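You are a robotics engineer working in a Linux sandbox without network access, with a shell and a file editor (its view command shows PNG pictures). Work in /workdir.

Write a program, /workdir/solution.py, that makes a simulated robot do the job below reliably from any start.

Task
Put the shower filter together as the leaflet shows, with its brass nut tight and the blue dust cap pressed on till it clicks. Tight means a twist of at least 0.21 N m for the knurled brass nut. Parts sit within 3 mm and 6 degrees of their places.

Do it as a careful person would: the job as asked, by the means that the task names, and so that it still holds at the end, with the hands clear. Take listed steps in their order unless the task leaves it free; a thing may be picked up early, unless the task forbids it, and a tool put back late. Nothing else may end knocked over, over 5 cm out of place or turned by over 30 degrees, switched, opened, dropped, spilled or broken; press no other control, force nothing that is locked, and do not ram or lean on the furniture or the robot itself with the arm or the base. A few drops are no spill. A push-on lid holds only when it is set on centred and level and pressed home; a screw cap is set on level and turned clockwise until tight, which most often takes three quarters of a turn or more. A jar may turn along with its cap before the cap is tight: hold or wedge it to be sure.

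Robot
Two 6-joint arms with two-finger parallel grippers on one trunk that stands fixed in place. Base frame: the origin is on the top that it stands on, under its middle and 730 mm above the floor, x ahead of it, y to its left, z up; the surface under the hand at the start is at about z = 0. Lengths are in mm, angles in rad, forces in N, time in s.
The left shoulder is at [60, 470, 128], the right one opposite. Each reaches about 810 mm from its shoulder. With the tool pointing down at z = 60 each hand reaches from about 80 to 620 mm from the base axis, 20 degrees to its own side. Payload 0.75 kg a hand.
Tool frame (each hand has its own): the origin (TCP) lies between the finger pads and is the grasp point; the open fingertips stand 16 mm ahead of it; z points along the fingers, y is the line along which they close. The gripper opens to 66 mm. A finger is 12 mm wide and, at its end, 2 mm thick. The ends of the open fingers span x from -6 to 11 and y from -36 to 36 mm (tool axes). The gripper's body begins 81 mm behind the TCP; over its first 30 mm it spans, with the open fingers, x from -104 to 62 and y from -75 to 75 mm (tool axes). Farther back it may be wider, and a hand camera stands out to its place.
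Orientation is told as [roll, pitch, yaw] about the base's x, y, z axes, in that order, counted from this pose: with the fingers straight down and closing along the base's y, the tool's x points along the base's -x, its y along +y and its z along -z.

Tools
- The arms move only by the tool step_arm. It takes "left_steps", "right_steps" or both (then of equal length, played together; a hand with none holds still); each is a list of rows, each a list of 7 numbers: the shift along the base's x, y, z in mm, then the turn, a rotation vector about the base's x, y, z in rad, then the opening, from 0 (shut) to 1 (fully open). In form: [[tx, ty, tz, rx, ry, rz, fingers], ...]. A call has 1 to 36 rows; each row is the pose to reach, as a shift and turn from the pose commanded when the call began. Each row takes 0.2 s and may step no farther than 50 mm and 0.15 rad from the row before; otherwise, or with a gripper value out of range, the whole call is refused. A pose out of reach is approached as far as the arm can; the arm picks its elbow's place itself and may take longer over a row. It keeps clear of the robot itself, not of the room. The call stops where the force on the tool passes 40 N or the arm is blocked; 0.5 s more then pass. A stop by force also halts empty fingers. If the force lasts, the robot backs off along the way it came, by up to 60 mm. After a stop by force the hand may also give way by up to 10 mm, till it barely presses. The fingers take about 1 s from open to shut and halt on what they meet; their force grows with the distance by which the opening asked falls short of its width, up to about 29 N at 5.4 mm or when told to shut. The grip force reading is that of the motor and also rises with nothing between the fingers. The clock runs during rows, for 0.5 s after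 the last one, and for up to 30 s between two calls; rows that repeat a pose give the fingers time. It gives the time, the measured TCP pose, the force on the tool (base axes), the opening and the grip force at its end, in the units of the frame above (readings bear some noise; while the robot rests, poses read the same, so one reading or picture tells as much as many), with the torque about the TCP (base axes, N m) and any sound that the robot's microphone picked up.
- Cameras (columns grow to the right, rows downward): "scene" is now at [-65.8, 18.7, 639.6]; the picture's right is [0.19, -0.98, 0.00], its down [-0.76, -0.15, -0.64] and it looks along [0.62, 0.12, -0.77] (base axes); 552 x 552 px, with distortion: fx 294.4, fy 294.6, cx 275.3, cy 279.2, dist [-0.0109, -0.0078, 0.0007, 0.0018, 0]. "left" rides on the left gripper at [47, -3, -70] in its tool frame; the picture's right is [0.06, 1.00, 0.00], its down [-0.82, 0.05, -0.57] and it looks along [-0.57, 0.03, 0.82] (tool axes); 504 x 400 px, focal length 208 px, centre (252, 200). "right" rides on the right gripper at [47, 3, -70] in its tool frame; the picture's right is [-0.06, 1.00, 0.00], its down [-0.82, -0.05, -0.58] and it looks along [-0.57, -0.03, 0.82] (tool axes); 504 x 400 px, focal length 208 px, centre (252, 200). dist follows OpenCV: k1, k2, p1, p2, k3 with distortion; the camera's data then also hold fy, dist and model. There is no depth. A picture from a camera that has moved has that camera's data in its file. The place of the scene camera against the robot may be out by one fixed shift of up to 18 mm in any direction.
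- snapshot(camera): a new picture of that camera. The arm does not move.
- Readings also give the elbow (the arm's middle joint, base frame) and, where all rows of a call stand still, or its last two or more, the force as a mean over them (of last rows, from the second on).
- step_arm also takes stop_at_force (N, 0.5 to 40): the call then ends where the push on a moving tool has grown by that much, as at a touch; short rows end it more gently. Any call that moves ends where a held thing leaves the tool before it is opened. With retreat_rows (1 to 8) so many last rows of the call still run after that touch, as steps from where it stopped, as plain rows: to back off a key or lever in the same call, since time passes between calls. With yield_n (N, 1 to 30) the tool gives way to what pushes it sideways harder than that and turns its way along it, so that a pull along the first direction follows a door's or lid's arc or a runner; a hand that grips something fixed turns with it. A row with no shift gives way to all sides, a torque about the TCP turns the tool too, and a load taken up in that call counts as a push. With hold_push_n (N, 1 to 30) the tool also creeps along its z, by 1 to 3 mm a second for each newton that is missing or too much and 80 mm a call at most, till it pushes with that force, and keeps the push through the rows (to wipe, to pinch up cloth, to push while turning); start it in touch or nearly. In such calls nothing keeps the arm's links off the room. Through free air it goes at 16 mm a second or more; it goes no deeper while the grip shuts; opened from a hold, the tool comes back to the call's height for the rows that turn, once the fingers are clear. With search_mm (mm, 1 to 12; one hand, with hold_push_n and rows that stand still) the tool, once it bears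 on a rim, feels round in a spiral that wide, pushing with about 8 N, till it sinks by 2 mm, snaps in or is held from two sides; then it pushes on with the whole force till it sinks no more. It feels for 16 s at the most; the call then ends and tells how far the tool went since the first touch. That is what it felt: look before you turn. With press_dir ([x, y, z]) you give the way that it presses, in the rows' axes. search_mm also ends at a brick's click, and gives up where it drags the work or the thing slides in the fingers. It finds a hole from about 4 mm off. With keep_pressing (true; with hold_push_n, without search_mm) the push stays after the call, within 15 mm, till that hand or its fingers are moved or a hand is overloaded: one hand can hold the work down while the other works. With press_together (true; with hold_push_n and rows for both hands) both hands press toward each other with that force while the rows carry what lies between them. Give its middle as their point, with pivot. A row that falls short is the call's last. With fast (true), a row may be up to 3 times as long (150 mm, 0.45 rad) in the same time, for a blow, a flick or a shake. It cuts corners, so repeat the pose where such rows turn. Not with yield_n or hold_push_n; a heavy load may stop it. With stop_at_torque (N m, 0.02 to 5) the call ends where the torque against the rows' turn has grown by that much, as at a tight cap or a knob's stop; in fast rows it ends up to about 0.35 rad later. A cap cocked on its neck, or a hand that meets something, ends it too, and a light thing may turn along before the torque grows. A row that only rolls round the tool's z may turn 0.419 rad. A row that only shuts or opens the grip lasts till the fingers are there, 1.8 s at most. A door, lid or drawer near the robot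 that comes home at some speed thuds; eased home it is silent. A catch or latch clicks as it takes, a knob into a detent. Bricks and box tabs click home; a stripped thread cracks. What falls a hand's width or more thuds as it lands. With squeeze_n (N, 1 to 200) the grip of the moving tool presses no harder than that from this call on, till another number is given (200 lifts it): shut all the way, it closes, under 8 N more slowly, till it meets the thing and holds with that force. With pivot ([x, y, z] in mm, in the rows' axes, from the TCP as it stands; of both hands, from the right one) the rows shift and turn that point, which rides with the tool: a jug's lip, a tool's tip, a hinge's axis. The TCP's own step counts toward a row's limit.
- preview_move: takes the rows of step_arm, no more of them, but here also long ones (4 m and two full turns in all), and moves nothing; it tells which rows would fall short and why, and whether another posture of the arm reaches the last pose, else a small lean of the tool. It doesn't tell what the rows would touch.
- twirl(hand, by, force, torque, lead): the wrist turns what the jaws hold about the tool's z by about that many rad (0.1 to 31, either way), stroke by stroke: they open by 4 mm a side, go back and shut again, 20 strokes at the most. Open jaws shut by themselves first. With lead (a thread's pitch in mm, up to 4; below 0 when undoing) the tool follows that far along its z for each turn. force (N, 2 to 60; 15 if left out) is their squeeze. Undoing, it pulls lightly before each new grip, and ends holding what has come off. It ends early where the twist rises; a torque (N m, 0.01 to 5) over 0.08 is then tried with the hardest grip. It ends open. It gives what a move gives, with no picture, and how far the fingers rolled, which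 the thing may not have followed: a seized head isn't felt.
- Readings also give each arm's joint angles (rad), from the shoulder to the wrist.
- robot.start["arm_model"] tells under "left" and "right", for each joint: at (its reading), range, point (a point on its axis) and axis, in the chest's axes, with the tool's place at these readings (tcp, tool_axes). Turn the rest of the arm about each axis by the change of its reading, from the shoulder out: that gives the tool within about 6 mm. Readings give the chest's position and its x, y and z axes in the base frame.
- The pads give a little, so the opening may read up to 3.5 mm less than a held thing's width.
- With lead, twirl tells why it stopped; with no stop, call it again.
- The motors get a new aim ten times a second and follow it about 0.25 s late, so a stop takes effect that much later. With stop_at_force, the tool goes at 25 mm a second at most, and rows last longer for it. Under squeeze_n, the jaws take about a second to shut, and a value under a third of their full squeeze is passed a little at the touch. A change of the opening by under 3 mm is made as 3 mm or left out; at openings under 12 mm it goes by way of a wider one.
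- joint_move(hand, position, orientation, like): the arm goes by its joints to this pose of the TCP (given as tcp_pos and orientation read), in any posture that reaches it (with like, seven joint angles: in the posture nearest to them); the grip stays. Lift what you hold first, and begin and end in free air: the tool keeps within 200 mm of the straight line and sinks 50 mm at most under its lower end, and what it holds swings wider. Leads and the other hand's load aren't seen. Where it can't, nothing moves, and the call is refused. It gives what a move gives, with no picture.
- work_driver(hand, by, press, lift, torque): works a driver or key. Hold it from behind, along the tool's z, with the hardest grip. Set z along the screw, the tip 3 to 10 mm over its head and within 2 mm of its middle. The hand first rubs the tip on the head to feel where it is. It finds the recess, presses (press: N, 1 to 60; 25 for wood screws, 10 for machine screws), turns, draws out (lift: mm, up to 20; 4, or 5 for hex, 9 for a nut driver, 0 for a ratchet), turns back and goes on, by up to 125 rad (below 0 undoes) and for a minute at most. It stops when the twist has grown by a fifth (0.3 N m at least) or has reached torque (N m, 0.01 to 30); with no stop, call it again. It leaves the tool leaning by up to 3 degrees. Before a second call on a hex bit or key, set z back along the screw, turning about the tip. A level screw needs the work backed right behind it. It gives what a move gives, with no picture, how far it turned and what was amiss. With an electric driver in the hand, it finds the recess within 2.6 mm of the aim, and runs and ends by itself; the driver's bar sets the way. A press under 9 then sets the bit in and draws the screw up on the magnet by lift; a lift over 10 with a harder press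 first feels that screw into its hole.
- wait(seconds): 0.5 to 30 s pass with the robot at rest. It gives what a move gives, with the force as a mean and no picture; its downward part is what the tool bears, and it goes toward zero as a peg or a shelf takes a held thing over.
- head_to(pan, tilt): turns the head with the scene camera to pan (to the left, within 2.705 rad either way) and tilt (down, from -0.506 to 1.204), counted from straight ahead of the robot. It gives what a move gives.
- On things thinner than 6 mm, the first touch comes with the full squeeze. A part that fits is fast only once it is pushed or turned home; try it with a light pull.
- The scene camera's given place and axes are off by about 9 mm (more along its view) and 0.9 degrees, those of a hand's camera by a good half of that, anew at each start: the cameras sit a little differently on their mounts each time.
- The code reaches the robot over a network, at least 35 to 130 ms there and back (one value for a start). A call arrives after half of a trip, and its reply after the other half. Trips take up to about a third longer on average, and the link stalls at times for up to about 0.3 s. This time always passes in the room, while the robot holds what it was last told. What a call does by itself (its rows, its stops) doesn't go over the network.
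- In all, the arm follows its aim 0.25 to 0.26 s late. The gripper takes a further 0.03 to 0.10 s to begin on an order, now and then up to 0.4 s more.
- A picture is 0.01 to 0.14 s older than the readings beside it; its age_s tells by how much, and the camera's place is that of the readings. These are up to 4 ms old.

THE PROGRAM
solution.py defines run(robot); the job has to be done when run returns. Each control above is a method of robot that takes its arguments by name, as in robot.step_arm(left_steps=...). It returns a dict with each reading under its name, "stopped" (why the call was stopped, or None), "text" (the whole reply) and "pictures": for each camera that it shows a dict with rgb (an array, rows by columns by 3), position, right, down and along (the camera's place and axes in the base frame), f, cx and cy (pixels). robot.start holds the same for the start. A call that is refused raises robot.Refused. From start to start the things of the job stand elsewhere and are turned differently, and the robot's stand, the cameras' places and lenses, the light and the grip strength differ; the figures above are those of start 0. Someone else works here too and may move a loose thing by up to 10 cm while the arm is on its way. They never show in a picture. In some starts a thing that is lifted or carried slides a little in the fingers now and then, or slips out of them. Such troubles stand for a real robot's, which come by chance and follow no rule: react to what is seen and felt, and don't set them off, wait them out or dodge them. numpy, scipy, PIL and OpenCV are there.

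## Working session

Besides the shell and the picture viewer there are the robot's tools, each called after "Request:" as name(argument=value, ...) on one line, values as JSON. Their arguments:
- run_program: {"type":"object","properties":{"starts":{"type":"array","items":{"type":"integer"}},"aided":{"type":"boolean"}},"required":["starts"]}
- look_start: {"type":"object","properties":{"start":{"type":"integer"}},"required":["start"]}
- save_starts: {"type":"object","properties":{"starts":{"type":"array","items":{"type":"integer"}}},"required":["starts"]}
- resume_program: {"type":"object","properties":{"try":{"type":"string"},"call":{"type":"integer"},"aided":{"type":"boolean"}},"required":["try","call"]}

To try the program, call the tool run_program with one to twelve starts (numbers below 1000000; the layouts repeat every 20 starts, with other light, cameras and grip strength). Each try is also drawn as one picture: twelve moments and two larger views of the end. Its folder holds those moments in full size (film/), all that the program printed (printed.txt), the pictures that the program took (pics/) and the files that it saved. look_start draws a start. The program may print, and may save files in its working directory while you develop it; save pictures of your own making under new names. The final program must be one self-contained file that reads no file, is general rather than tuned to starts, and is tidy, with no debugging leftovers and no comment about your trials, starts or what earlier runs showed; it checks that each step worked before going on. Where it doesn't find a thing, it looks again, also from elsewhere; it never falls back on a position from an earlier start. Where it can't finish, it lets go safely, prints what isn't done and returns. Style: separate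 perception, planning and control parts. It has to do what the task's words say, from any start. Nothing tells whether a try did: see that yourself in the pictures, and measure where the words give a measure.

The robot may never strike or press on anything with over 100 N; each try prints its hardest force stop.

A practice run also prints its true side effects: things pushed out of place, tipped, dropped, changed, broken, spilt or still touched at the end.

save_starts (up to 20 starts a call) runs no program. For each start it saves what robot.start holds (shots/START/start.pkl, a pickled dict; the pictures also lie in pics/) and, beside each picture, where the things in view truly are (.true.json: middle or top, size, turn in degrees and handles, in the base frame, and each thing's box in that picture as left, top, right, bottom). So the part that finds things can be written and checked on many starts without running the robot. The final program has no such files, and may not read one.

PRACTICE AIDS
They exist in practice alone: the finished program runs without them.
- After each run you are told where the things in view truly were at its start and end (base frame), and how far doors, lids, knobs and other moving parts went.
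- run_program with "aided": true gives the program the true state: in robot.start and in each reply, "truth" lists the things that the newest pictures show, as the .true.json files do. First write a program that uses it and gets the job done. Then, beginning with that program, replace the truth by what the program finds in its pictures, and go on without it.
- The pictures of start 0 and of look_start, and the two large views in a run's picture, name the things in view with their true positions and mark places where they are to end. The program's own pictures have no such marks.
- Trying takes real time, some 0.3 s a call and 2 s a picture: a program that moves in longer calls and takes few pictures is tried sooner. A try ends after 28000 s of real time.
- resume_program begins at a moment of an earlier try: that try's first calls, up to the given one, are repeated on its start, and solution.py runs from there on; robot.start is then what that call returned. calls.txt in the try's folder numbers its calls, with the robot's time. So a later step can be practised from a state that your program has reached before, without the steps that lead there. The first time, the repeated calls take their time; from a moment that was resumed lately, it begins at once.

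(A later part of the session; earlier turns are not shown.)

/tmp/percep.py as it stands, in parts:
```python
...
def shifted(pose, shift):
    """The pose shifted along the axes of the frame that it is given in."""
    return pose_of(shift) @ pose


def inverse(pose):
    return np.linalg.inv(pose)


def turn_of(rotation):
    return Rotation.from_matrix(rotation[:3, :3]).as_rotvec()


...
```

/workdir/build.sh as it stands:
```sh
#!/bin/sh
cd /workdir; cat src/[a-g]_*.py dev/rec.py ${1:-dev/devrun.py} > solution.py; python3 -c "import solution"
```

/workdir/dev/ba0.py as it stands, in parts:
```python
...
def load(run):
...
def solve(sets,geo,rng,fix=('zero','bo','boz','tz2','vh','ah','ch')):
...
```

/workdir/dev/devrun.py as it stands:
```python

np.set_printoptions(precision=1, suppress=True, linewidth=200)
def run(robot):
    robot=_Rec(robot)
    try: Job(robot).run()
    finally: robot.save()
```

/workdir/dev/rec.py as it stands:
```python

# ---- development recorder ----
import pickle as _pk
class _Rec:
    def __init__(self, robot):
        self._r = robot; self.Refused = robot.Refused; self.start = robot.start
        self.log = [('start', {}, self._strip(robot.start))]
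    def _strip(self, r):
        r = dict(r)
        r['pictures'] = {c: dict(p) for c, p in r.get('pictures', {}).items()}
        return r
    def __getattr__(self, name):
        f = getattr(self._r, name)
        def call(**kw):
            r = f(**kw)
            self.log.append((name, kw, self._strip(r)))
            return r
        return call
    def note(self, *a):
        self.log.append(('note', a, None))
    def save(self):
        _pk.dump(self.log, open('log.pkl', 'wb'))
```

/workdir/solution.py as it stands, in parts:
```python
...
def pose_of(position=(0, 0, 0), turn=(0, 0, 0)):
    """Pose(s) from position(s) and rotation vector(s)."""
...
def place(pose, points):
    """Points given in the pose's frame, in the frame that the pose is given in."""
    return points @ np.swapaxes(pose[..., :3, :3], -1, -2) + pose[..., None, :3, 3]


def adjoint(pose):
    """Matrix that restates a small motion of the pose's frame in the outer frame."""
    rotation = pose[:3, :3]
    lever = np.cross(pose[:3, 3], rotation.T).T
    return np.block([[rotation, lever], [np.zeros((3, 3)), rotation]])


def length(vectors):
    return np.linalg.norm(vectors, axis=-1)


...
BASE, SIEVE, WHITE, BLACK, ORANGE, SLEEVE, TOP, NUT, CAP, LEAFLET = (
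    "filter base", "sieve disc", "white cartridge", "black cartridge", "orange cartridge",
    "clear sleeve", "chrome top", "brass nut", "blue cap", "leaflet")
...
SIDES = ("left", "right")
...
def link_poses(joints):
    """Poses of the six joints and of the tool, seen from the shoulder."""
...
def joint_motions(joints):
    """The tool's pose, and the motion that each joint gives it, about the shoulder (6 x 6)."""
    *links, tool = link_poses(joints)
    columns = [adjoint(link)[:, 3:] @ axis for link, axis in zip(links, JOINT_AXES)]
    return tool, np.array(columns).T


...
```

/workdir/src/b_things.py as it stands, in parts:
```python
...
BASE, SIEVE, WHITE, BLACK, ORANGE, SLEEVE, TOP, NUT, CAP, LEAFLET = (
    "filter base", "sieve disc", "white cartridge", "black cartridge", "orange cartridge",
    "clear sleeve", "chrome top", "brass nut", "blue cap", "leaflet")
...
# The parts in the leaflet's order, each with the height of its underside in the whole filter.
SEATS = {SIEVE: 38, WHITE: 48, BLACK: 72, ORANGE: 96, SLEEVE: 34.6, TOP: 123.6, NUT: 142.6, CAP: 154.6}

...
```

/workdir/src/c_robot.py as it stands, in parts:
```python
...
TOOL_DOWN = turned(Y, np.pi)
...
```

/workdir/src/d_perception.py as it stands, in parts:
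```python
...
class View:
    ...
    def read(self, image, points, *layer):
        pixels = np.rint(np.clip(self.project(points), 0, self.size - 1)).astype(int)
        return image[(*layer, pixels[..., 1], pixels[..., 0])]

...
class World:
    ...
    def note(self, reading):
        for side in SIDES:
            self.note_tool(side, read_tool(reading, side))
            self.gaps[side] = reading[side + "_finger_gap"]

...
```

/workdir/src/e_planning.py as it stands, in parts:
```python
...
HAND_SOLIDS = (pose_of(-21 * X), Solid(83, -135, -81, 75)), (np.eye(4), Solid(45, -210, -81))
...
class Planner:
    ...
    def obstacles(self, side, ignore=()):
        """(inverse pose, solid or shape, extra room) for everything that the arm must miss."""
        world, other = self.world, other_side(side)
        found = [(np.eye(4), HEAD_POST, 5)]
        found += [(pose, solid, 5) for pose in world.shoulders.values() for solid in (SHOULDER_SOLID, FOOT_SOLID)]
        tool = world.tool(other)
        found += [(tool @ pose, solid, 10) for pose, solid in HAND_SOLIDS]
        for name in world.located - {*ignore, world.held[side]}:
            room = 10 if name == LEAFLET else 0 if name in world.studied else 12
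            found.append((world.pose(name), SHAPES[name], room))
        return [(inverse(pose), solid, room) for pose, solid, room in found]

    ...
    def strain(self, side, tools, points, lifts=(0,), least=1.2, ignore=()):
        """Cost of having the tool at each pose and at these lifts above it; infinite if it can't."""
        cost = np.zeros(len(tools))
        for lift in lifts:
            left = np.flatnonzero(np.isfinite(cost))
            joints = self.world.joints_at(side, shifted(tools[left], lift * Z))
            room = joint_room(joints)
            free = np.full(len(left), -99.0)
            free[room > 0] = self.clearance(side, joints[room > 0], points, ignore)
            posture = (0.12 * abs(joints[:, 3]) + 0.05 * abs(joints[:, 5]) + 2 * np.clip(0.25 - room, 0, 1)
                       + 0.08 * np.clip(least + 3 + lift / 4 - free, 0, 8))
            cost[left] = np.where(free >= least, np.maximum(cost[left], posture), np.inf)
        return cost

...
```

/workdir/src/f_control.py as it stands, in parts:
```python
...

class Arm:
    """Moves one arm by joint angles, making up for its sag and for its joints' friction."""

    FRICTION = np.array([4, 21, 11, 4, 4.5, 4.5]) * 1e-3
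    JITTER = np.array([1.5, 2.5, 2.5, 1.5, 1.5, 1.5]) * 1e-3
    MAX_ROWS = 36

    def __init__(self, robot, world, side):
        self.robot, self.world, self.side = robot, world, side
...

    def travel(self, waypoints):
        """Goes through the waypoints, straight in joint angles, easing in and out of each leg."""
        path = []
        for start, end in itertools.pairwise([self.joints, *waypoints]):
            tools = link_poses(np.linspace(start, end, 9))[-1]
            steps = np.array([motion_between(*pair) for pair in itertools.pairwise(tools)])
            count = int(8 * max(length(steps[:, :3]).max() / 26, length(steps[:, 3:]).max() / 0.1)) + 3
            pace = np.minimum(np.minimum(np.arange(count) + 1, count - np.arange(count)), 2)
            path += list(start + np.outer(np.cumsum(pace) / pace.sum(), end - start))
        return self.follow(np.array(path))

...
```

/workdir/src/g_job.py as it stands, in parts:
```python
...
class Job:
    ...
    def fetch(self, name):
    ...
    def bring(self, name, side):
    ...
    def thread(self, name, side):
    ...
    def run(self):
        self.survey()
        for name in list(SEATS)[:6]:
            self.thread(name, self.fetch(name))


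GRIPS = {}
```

```bash
cd /workdir; wc -l src/*.py solution.py | tail -9; cat > dev/mv.py <<'EOF'
import sys,pickle,glob; sys.path.insert(0,'/workdir')
from solution import *
np.set_printoptions(precision=0,suppress=True,linewidth=200)
L=pickle.load(open(sys.argv[1]+'/log.pkl','rb'))
for n,a,r in L:
    if n=='note' and a[0]=='move' and a[1]==sys.argv[2]:
        _,side,start,goal,way,band,sag,q=a
        if abs(goal-start).max()<.15: continue
        lp=link_poses(q);rho=length(lp[-1][:2,3]);
        print(np.round(q*100),'rho',round(rho),'d',(goal-start)*100,'way',way[[0,1,2,4]],'res',((goal+sag+way*band-q)*1e3),'miss',(goal-q)[1:3]*1e3)
last=[a for n,a,r in L if n=='note' and a[0]=='look'][-1]
np.set_printoptions(precision=2)
print(last[3][SLEEVE],last[3][LEAFLET])
EOF
python3 dev/mv.py runs/007_start9 left
```

```text
    97 src/a_geometry.py
   173 src/b_things.py
   113 src/c_robot.py
   552 src/d_perception.py
   210 src/e_planning.py
   112 src/f_control.py
   143 src/g_job.py
  1428 solution.py
  2828 total
[  7. -42. 190.  -0. 167.   8.] rho 230 d [ 96. -69.  71.   0.  -3.  96.] way [ 1. -1.  1. -1.] res [ -5. -24.  34.   4. -31.  -6.] miss [-3. 23.]
[-121.   17.  142.   -6.  117.   11.] rho 484 d [-128.   57.  -48.   -4.  -50.    4.] way [-1.  1. -1. -1.] res [ -5.   4.   3.   8. -25.  -2.] miss [-14.  -7.]
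[-40. -45. 222.  -4. 138.   9.] rho 215 d [ 80. -60.  79.   1.  20.  -3.] way [ 1. -1.  1.  1.] res [ -3. -10.  21.   8. -20. -10.] miss [25. -7.]
[-81. -11. 191.  -3. 116.  -8.] rho 354 d [-41.  33. -30.   1. -23. -16.] way [-1.  1. -1. -1.] res [ -6.  10.   5.   6. -32.  -3.] miss [-12.   7.]
[  6. -42. 192.   0. 164.   7.] rho 231 d [ 87. -31.   1.   3.  48.  14.] way [ 1. -1.  1.  1.] res [ -0. -15.  24.   5. -20.   1.] miss [1. 0.]
[-36. -38. 250.  -4.  99. -71.] rho 207 d [-43.   6.  58.  -4. -66. -78.] way [-1.  1.  1. -1.] res [ -8.  26.  20.  -1. -39.  -9.] miss [16. -5.]
[-39. -35. 247.  -3. 102. -74.] rho 209 d [  0. -12.  -8.  -0.  20.   0.] way [ 0. -1. -1.  1.] res [ -2.  10.  -6.   1. -27.  -1.] miss [-3.  2.]
[-121.   67.   68.   -4.  180.   -0.] rho 525 d [ -82.   99. -177.   -1.   78.   74.] way [-1.  1. -1.  1.] res [ -5.  -7.  21.   3. -28.   1.] miss [-39.  27.]
[-121.   49.  102.   -2.  153.   -1.] rho 514 d [  0. -14.  25.  -0. -22.  -1.] way [ 0. -1.  1. -1.] res [ -2. -44.  26.   3. -22.  -4.] miss [-12.  -6.]
[-121.   49.  127.   -4.  124.    0.] rho 515 d [  0.   3.  22.  -0. -25.   0.] way [ 0.  1.  1. -1.] res [ -1.  11.   4.   5. -11.   0.] miss [ 31. -22.]
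[-121.   46.   93.   -4.  160.    0.] rho 512 d [  0.  -1. -33.   0.  35.  -0.] way [ 0.  1. -1.  1.] res [ -1.  -4.  17.   6. -26.  -1.] miss [16.  4.]
[-85.  30. 172.   6. 138.  30.] rho 367 d [ 36. -14.  76.  10. -22.  29.] way [ 1.  1.  1. -1.] res [ -1.  16.   6.  10. -20. -10.] miss [ 20. -24.]
[-121.   64.   70.   -4.  179.   -2.] rho 521 d [-35.  29. -97. -10.  40. -33.] way [-1.  1. -1.  1.] res [ -5.  -7.  18.   5. -24.  -2.] miss [-13.  24.]
[-121.   60.  112.   -4.  141.   -1.] rho 517 d [  0.  -0.  27.  -0. -27.   0.] way [ 0.  1.  1. -1.] res [ -1.  -2.  15.   4. -21.  -2.] miss [ 10. -11.]
[-121.   63.   67.   -4.  183.   -1.] rho 516 d [  0.   3. -44.  -0.  40.  -0.] way [ 0.  1. -1.  1.] res [ -2. -12.  27.   4. -29.  -1.] miss [-1. 11.]
[-101.  -41.  249.   -2.  103.  -13.] rho 203 d [ 20. -99. 180.   1. -80. -12.] way [ 1. -1.  1. -1.] res [  3.   5.  15.   5. -35.  -6.] miss [ 45. -20.]
[-99. -35. 247.  -4. 102. -12.] rho 210 d [  0. -12.  -8.   0.  20.  -0.] way [ 0. -1. -1.  1.] res [ -2.   0.  -1.   4. -26.  -6.] miss [-12.  -2.]
[-120.   67.   68.   -6.  179.   -9.] rho 525 d [ -21.   98. -176.   -1.   78.    4.] way [-1.  1. -1.  1.] res [ -3.  -7.  22.   3. -28.   3.] miss [-36.  21.]
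[-120.   59.  112.   -6.  141.   -6.] rho 518 d [ -0.   0.  26.   0. -26.  -0.] way [ 0.  1.  1. -1.] res [ -0.   1.  16.  10. -16.  -1.] miss [ 13. -14.]
[-120.   62.   70.   -6.  181.   -7.] rho 516 d [  0.   3. -43.  -0.  40.  -1.] way [ 0.  1. -1.  1.] res [ -0.  -4.  11.   5. -18.   1.] miss [ 9. -7.]
[-52.  -3. 213.  -4. 103.   0.] rho 313 d [ 67. -62. 142.   2. -79.   6.] way [ 1.  1.  1. -1.] res [ -4.  22.   9.   6. -30.  -7.] miss [ 26. -15.]
[-55.   1. 211.  -3. 103.  -3.] rho 318 d [ 0. -9. -7. -0. 16.  0.] way [ 0. -1. -1.  1.] res [ -3. -12.  -4.   6. -21.  -5.] miss [-9.  1.]
[-122.   66.   70.   -1.  178.    7.] rho 525 d [ -67.   61. -138.    2.   75.   11.] way [-1.  1. -1.  1.] res [ -3. -14.  24.   7. -24.   3.] miss [-32.  29.]
[-121.   58.  108.   -3.  146.    8.] rho 518 d [ -0.  -1.  21.   0. -21.  -0.] way [ 0.  1.  1. -1.] res [  1.  -6.  19.   6. -18.   2.] miss [ 10. -14.]
[-121.   61.   70.   -3.  180.    8.] rho 516 d [  0.   4. -38.   0.  35.   0.] way [ 0.  1. -1.  1.] res [ -1.  -5.  20.   7. -19.   4.] miss [11. -2.]
[[   0.99   -0.      0.15  351.66]
 [   0.01    1.     -0.03 -335.37]
 [  -0.15    0.03    0.99    4.12]
 [   0.      0.      0.      1.  ]] [[  0.45  -0.02  -0.89 488.73]
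 [  0.01   1.    -0.01  48.42]
 [  0.89  -0.     0.46 132.49]
 [  0.     0.     0.     1.  ]]
```

```bash
cd /workdir; cat > dev/mv2.py <<'EOF'
import sys,pickle,glob; sys.path.insert(0,'/workdir')
from solution import *
np.set_printoptions(precision=1,suppress=True,linewidth=200)
for run in sys.argv[1:]:
 L=pickle.load(open(run+'/log.pkl','rb'))
 for h in SIDES:
  A=[];B=[];K=[];big=[]
  for n,a,r in L:
    if n=='note' and a[0]=='move' and a[1]==h:
        _,side,start,goal,way,band,sag,q=a
        T,M=joint_motions(q);J=adjoint(pose_of(-T[:3,3]))@M;Ji=np.linalg.inv(J)
        com=place(T,np.array([[0,0,-110.]]))[0];tau=-(adjoint(pose_of(-com))@M)[2]/400
        F=np.c_[Ji[:,:3],np.eye(6),np.diag(tau),np.diag(way),np.diag(way*abs(tau))]
        for j in range(6):
            if way[j] and abs(q-start)[j]>.006: A.append(F[j]);B.append((goal+sag+way*band-q)[j]);K.append(j);big.append(abs(goal-start).max()>.1)
  if len(A)<60: continue
  A=np.array(A);B=np.array(B);K=np.array(K);big=np.array(big)
  for name,cols in(('const',[*range(3,9),*range(15,21)]),('+e',[*range(9),*range(15,21)]),('+g',range(21)),('+load',range(27))):
    sg=np.r_[[10]*3,[.03]*24][list(cols)];F=A[:,list(cols)]*sg;w=np.ones(len(B))
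    for _ in range(5):
        x=np.linalg.solve((F.T*w)@F/.003**2+np.eye(len(sg)),F.T@(w*B)/.003**2);r=B-F@x;w=1/(1+(r/.006)**2)
    print(h,name,np.array([r[K==j].std() for j in range(6)])*1e3,'big',np.array([r[(K==j)&big].std() for j in range(6)])*1e3)
    if name[1] in 'gl': x=x*sg;print('   e',x[:3],x[3:].reshape(-1,6)*1e3)
EOF
python3 dev/mv2.py runs/007_start9
```

```text
left const [ 2.4 19.7 10.8  2.2  6.6  4.3] big [ 2.5 17.4 10.2  2.2  6.2  4.4]
left +e [1.7 8.4 5.2 2.1 4.1 4. ] big [1.8 7.9 4.8 2.1 4.  3.7]
left +g [1.9 4.9 4.9 2.  4.1 3.5] big [2.  4.8 4.1 2.1 3.7 3.4]
   e [ 0.2 -1.1 -7.1] [[ -0.7  12.6 -19.4   4.9  -0.2  -0.7]
 [  0.  -27.8  22.   -1.4 -13.7  -0. ]
 [  2.9  15.9   6.8   1.8   2.    1.9]]
left +load [1.9 4.1 4.9 2.  4.  3.5] big [2.  4.5 4.1 2.1 3.7 3.3]
   e [ 0.1 -1.2 -7.4] [[ -0.5  12.2 -15.9   5.    1.   -0.6]
 [  0.  -28.1  16.1  -1.4 -12.3  -0. ]
 [  3.    7.8   3.    1.8   2.2   1.9]
 [  0.    8.9   5.6   2.6 -11.9  -0. ]]
```

```bash
cd /workdir; python3 - <<'EOF'
p='src/f_control.py';s=open(p).read()
a=s.index('class Arm:');b=s.index('    def travel(self')
s=s[:a]+'''class Lag:
    """Learns by how much a command has to lead an arm's joints: a linear Kalman filter.

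    The unknowns, six of each: the error in the pose that the robot is thought to aim at, and
    each joint's constant sag, its sag under gravity, and the half width of its friction.
    """

    MEAN = np.r_[np.zeros(6), np.array([0, 5, -5, 0, 0, 0, 0, -15, 10, 0, -10, 0, 3, 17, 8, 3, 3, 3]) * 1e-3]
    SIGMA = np.r_[3, 3, 7, 0, 0, 0, np.array([3, 12, 12, 6, 8, 4, 0, 20, 15, 10, 10, 0, 1.5, 5, 4, 1.5, 2, 2]) * 1e-3]
    DRIFT = np.array([1, 4, 4, 1.5, 3, 2]) * 1e-3

    def __init__(self):
        self.mean, self.covariance = self.MEAN.copy(), np.diag(self.SIGMA ** 2)

    @staticmethod
    def effects(joints, way):
        tool, motions = joint_motions(joints)
        at_tool, at_hand = (adjoint(pose_of(-point)) @ motions for point in place(tool, np.outer([0, -110], Z)))
        return np.hstack([np.linalg.inv(at_tool), np.eye(6), np.diag(-at_hand[2] / 400), np.diag(way)])

    def lead(self, joints, way=np.zeros(6)):
        return self.effects(joints, way) @ self.mean

    def learn(self, joints, way, miss, travel):
        """Takes in how far the moving joints fell short; returns the correction of the aim."""
        self.covariance[6:12, 6:12] += np.diag(self.DRIFT ** 2 * min(travel, 1) + 3e-4 ** 2)
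        effects = self.effects(joints, way)[way != 0]
        spread = effects @ self.covariance @ effects.T + 0.002 ** 2 * np.eye(len(effects))
        gain = self.covariance @ effects.T @ np.linalg.inv(spread)
        self.mean += gain @ miss[way != 0]
        self.covariance -= gain @ effects @ self.covariance
        error, self.mean[:6] = self.mean[:6].copy(), 0
        return error


class Arm:
    """Moves one arm by joint angles, making up for its sag and for its joints' friction."""

    JITTER = np.array([1.5, 2.5, 2.5, 1.5, 1.5, 1.5]) * 1e-3
    MAX_ROWS = 36

    def __init__(self, robot, world, side):
        self.robot, self.world, self.side = robot, world, side
        self.opening, self.reading, self.lag = 1.0, robot.start, Lag()
        self.aim = shifted(TOOL_DOWN, np.add(robot.start[side + "_tcp_pos"], 4 * Z))

    @property
    def joints(self):
        return self.world.joints(self.side)

    @property
    def tool(self):
        return self.world.tool(self.side)

    def take(self, reading):
        self.reading = reading
        self.world.note(reading)
        return reading

    def play(self, commands, **options):
        """Commands these joint angles, row by row."""
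        aims = self.world.shoulders[self.side] @ link_poses(np.array(commands))[-1]
        for first in range(0, len(aims), self.MAX_ROWS):
            batch = aims[first:first + self.MAX_ROWS]
            rows = [[*(aim - self.aim)[:3, 3], *turn_of(aim @ inverse(self.aim)), self.opening] for aim in batch]
            reading = self.take(self.robot.step_arm(**{self.side + "_steps": np.array(rows).tolist()}, **options))
            self.aim = batch[-1]
            if reading["stopped"] or "out of reach" in reading["text"]:
                print("STOP", self.side, reading["stopped"], reading["text"][:200])
                return reading
        return reading

    def follow(self, path, learn=True, **options):
        """Runs through the joint angles, leading each joint by its friction, and ends at ease."""
        start, way, ways = self.joints, np.zeros(6), []
        for step in np.diff([start, *path], axis=0):
            way = np.where(abs(step) > 3e-4, np.sign(step), way)
            ways.append(way)
        stations = [(start, 0.8 * ways[0]), *zip(path, ways), (path[-1], way), (path[-1], 0 * way)]
        commands = [joints + self.lag.lead(joints, way) for joints, way in stations]
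        reading = self.play(commands, **options)
        self.robot.note("move", self.side, start, path[-1], way, commands[-2], self.lag.mean.copy(), self.joints)
        if learn and not reading["stopped"]:
            error = self.lag.learn(path[-1], way, path[-1] - self.joints, abs(path[-1] - start).max())
            self.aim = pose_of(self.aim[:3, 3] - error[:3], turn_of(pose_of(turn=-error[3:]) @ self.aim))
        return reading

'''+s[b:]
open(p,'w').write(s)
p='src/e_planning.py';s=open(p).read()
s=s.replace('''        tool = world.tool(other)
        found += [(tool @ pose, solid, 10) for pose, solid in HAND_SOLIDS]
''','''        if other not in ignore:
            found += [(world.tool(other) @ pose, solid, 10) for pose, solid in HAND_SOLIDS]
''').replace("joints[room > 0], points, ignore)","joints[room > 0], points, [*ignore, *SIDES])")
open(p,'w').write(s)
p='src/b_things.py';s=open(p).read()
s=s.replace('SIEVE: 38, WHITE: 48, BLACK: 72, ORANGE: 96,','SIEVE: 38.5, WHITE: 48.5, BLACK: 72.5, ORANGE: 96.5,')
open(p,'w').write(s)
p='src/g_job.py';s=open(p).read()
s=s.replace('''            self.thread(name, self.fetch(name))
''','''            self.thread(name, self.fetch(name))
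        side = self.fetch(NUT)
        self.bring(NUT, side)
''')
open(p,'w').write(s)
EOF
./build.sh
```

```text
(no output)
```

Request:
run_program(starts=[9,16], aided=true)

```text
start 9: the program ran to its end; ended at 376 s after 216 calls; force stops 0; side effects: sf nut is still touched; picture: runs/008_start9/film.png
truly, at the start (base frame, mm): filter base middle [237.0, -12.0, 83.0], turned 105.0 degrees; sieve disc middle [251.0, 391.0, 13.0], turned -12.0 degrees; white felt cartridge middle [314.0, 204.0, 17.0], turned 172.0 degrees; black carbon cartridge middle [169.0, 294.0, 20.0], turned 168.0 degrees; orange mineral cartridge middle [330.0, 305.0, 20.0], turned 96.0 degrees; clear filter sleeve middle [357.0, -332.0, 51.0], turned -2.0 degrees; chrome filter top middle [160.0, -208.0, 18.0], turned 62.0 degrees; knurled brass nut middle [269.0, -105.0, 6.0], turned -80.0 degrees; blue dust cap middle [214.0, -311.0, 16.0], turned 40.0 degrees; shower filter leaflet middle [512.0, 51.0, 133.0], turned -89.0 degrees; housing board middle [229.0, -239.0, 4.0], turned -88.0 degrees; cartridge board middle [255.0, 296.0, 4.0], turned -70.0 degrees
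truly, at the end (base frame, mm): filter base middle [237.0, -12.0, 83.0], turned 105.0 degrees; sieve disc middle [238.0, -16.0, 44.0], turned -60.0 degrees; white felt cartridge middle [238.0, -16.0, 61.0], turned 168.0 degrees; black carbon cartridge middle [238.0, -16.0, 85.0], turned 155.0 degrees; orange mineral cartridge middle [238.0, -16.0, 109.0], turned 67.0 degrees; clear filter sleeve middle [238.0, -15.0, 81.0], turned 59.0 degrees; chrome filter top middle [239.0, -16.0, 133.0], turned 48.0 degrees; knurled brass nut middle [238.0, -16.0, 176.0], turned 72.0 degrees; blue dust cap middle [214.0, -311.0, 16.0], turned 40.0 degrees; housing board middle [229.0, -239.0, 4.0], turned -88.0 degrees; shower filter leaflet middle [512.0, 51.0, 133.0], turned -89.0 degrees; cartridge board middle [255.0, 296.0, 4.0], turned -70.0 degrees
n 76.63308429101751 [-0.1 -0.5  1.2] [3.7, -11.7, 3.2]
  seated True True [-0.1 -0.1 39.8]
white cartridge left 0 0.36 0
  gap 41.8 41.8 err [ 0.7 -0.6  0. ] True True in hand [-0.4  0.3 -0.1  0.2  0.   0. ]
  over True True slid [-0.   0.  -0.   0.   0.1 -0. ] off [-0.2 -0.2 14. ]
  over True True slid [0.  0.  0.  0.1 0.1 0. ] off [ 0.3 -0.1  0.9]
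  settled [0.2 0.1 0.8]
  down 156.0 [-0.1 -0.6 -0.7] [1.8, -5.2, 1.4]
  down 74.87094291776225 [-0.  -0.3  4.1] [3.2, -9.8, 2.9]
  seated True True [-0.1 -0.2 51.3]
black cartridge left 0 0.02 0
  gap 41.6 41.6 err [-0.7 -0.3 -0.2] True True in hand [-0.5 -0.  -0.1 -1.  -0.4  0. ]
  over True True slid [ 0.  -0.  -0.  -0.1 -0.2  0. ] off [ 1.3 -0.9 16.2]
  over True True slid [-0.   0.2  0.1  0.9  0.2  0. ] off [1.  0.6 1.5]
  settled [0.3 0.6 0.9]
  down 156.0 [ 0.2 -0.6 -8. ] [7.4, -21.2, 5.8]
  down 74.80254369318573 [ 0.3 -0.6  3.9] [0.3, -3.7, 2.0]
  seated True True [ 0.   0.  73.4]
orange cartridge left 0 0.01 0
  gap 41.9 41.9 err [-0.1  0.3 -0.8] True True in hand [-0.1  0.5  0.7  0.7 -0.6  0. ]
  over True True slid [-0.  -0.1 -0.  -0.3  0.4  0. ] off [ 0.2  1.5 14.8]
  over True True slid [-0.  -0.   0.   0.2  0.2  0. ] off [0.8 0.3 1.6]
  settled [-0.1 -0.3  3.1]
  down 156.0 [ 0.5 -1.4 -8.5] [6.8, -17.2, 5.4]
  down 97.5 [-0.1 -0.4  0. ] [5.4, -13.9, 9.2]
  seated True True [-0.2 -0.1 96.9]
clear sleeve right 12 0.21 0
  gap 54.9 54.9 err [ 0.3  0.1 -0.1] True True in hand [-0.1  0.6 -0.1  0.5 -0.1  0.1]
  over True True slid [-0.  -0.3  0.4 -0.2 -0.1 -0. ] off [ 2.5 -0.6 12.1]
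  over True True slid [-0.1 -0.  -0.2 -0.1  0.1 -0. ] off [ 0.6 -0.5  1.4]
  settled [-0.3 -0.3 -0.2]
  down 156.0 [ 0.   0.4 -0.8] [2.7, 7.5, 3.5]
  down 35.6 [-0.8 -0.5  1.1] [-0.8, -4.7, -3.9]
  seated None True [ 0.  -0.  34.6]
chrome top right 0 0.2 0
  gap 56.7 56.7 err [ 0.4 -0.4 -0. ] True True in hand [ 0.4  0.7  0.5 -0.1 -0.4 -0. ]
  over True True slid [-0.  -0.1  0.2 -0.   0.7  0. ] off [-1.  -0.  12.3]
  over True True slid [ 0.2  0.   0.1 -0.1 -0.7 -0. ] off [ 0.9  0.1 -0.3]
  settled [-0.3  0.1 -0.1]
  down 156.0 [0.  1.  1.9] [0.8, 0.8, 1.5]
  down 124.6 [-0.4 -0.6 -0.9] [-0.8, -3.1, -3.0]
  seated True True [  0.4  -0.3 123.4]
brass nut right 0 1.0 0
  gap 27.9 27.9 err [ 0.3  0.2 -0.7] True True in hand [-0.5  0.3 -0.1 -0.6 -0.7  0. ]
  over True True slid [-0.1 -0.1 -0.1 -0.3  0.2  0. ] off [ 1.  -2.7 13.3]
  over True True slid [ 0.1  0.  -0.   0.1  0.1 -0. ] off [-0.7  0.1 -0.2]
  settled [0.4 0.5 0.7]

start 16: the program crashed; ended at 276 s after 159 calls; force stops 1, the hardest at 40 N; side effects: none; picture: runs/008_start16/film.png
truly, at the start (base frame, mm): filter base middle [249.0, -51.0, 83.0], turned 111.0 degrees; sieve disc middle [275.0, 328.0, 13.0], turned 45.0 degrees; white felt cartridge middle [356.0, 268.0, 20.0], turned -102.0 degrees; black carbon cartridge middle [167.0, 272.0, 20.0], turned 3.0 degrees; orange mineral cartridge middle [295.0, 184.0, 20.0], turned -176.0 degrees; clear filter sleeve middle [248.0, -352.0, 51.0], turned -87.0 degrees; chrome filter top middle [359.0, -167.0, 16.0], turned -93.0 degrees; knurled brass nut middle [114.0, -137.0, 6.0], turned 74.0 degrees; blue dust cap middle [98.0, -248.0, 8.0], turned -103.0 degrees; shower filter leaflet middle [515.0, 6.0, 133.0],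 turned -88.0 degrees; housing board middle [252.0, -229.0, 4.0], turned -94.0 degrees; cartridge board middle [262.0, 257.0, 4.0], turned -76.0 degrees
truly, at the end (base frame, mm): filter base middle [249.0, -51.0, 83.0], turned 111.0 degrees; sieve disc middle [250.0, -54.0, 44.0], turned -31.0 degrees; white felt cartridge middle [251.0, -54.0, 61.0], turned -139.0 degrees; black carbon cartridge middle [251.0, -53.0, 85.0], turned -5.0 degrees; orange mineral cartridge middle [297.0, 183.0, 20.0], turned -174.0 degrees; clear filter sleeve middle [248.0, -352.0, 51.0], turned -87.0 degrees; chrome filter top middle [359.0, -167.0, 16.0], turned -93.0 degrees; knurled brass nut middle [114.0, -137.0, 6.0], turned 74.0 degrees; blue dust cap middle [98.0, -248.0, 8.0], turned -103.0 degrees; housing board middle [252.0, -229.0, 4.0], turned -94.0 degrees; shower filter leaflet middle [515.0, 6.0, 133.0], turned -88.0 degrees; cartridge board middle [263.0, 257.0, 4.0], turned -76.0 degrees
1 -0.1 74. ]
orange cartridge left 12 0.18 0
STOP left stopped in row 7 (left hand): the held thing left the tool; the commanded pose is now the measured one time: 248.5
left_tcp_pos: [295.0, 180.2, 74.2]
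left_orientation: [-0.007, -0.211, -0.902]
left_force: [0.1, -2.0, 2.2]
left_torque: [0.27, 0.12, -0.05]
left_finger_gap: 0.0
left_grasp_force: 21.5
left
  gap 41.9 0.0 err [-0.1  0.9 -0.2] True None in hand [-0. -0.  0. -0. -0. -0.]
  over None True slid [-0. -0.  0. -0. -0. -0.] off [ 0.5 -1.1 14. ]
  over None True slid [-0. -0.  0. -0. -0. -0.] off [ 0.5  0.4 -0.9]
  settled [-0.   0.4 -0.1]
  down 156.0 [0.8 1.  7.2] [-1.8, 4.2, 1.6]
STOP left stopped in row 9 (left hand): the force on the tool passed its limit at 40 N (the readings are from after the stop); the commanded pose is now the measured one time: 273.7
left_tcp_pos: [250.3, -54.8, 186.1]
left_orientation: [0.004, -0.297, -1.323]
left_force: [-3.8, 11.0, -3.9]
left_torque: [-0.2, -0.18, 0.03]
left_finger_gap: 0.0
left_grasp_force: 21.1
le
  down 97.5 [ 2.9 -0.  66.2] [-3.8, 11.0, -3.9]
Traceback (most recent call last):
  File "solution.py", line 1453, in run
    try: Job(robot).run()
         ~~~~~~~~~~~~~~^^
  File "solution.py", line 1421, in run
    self.thread(name, self.fetch(name))
    ~~~~~~~~~~~^^^^^^^^^^^^^^^^^^^^^^^^
  File "solution.py", line 1414, in thread
    arm.line(shifted(arm.tool, (POST_HEIGHT + 45 - arm.tool[2, 3]) * Z), 15)
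    ~~~~~~~~^^^^^^^^^^^^^^^^^^^^^^^^^^^^^^^^^^^^^^^^^^^^^^^^^^^^^^^^^^^^^^^^
  File "solution.py", line 1258, in line
    return self.follow(path, **options)
           ~~~~~~~~~~~^^^^^^^^^^^^^^^^^
  File "solution.py", line 1232, in follow
    reading = self.play(commands, **options)
  File "solution.py", line 1217, in play
    reading = self.take(self.robot.step_arm(**{self.side + "_steps": np.array(rows).tolist()}, **options))
                        ~~~~~~~~~~~~~~~~~~~^^^^^^^^^^^^^^^^^^^^^^^^^^^^^^^^^^^^^^^^^^^^^^^^^^^^^^^^^^^^^^
  File "solution.py", line 1441, in call
    r = f(**kw)
Refused: row 1 steps farther than a row can; nothing moved
```

```bash
cd /workdir; ls; wc -l src/*.py dev/*.py; cat build.sh
```

```text
build.sh
dev
pics
runs
shots
solution.py
src
start0
    97 src/a_geometry.py
   173 src/b_things.py
   113 src/c_robot.py
   552 src/d_perception.py
   210 src/e_planning.py
   136 src/f_control.py
   145 src/g_job.py
   168 dev/ba0.py
    46 dev/coldata.py
    11 dev/crop.py
    87 dev/ctl0.py
    52 dev/ctl1.py
     6 dev/devrun.py
    39 dev/exp2.py
    33 dev/exp3.py
    31 dev/exp4.py
    50 dev/finger.py
    24 dev/kin0.py
    13 dev/mv.py
    23 dev/mv2.py
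    44 dev/off1.py
    32 dev/off2.py
    30 dev/off3.py
    28 dev/reach.py
    22 dev/rec.py
    18 dev/sheet.py
     5 dev/showims.py
  2188 total
#!/bin/sh
cd /workdir; cat src/[a-g]_*.py dev/rec.py ${1:-dev/devrun.py} > solution.py; python3 -c "import solution"
```

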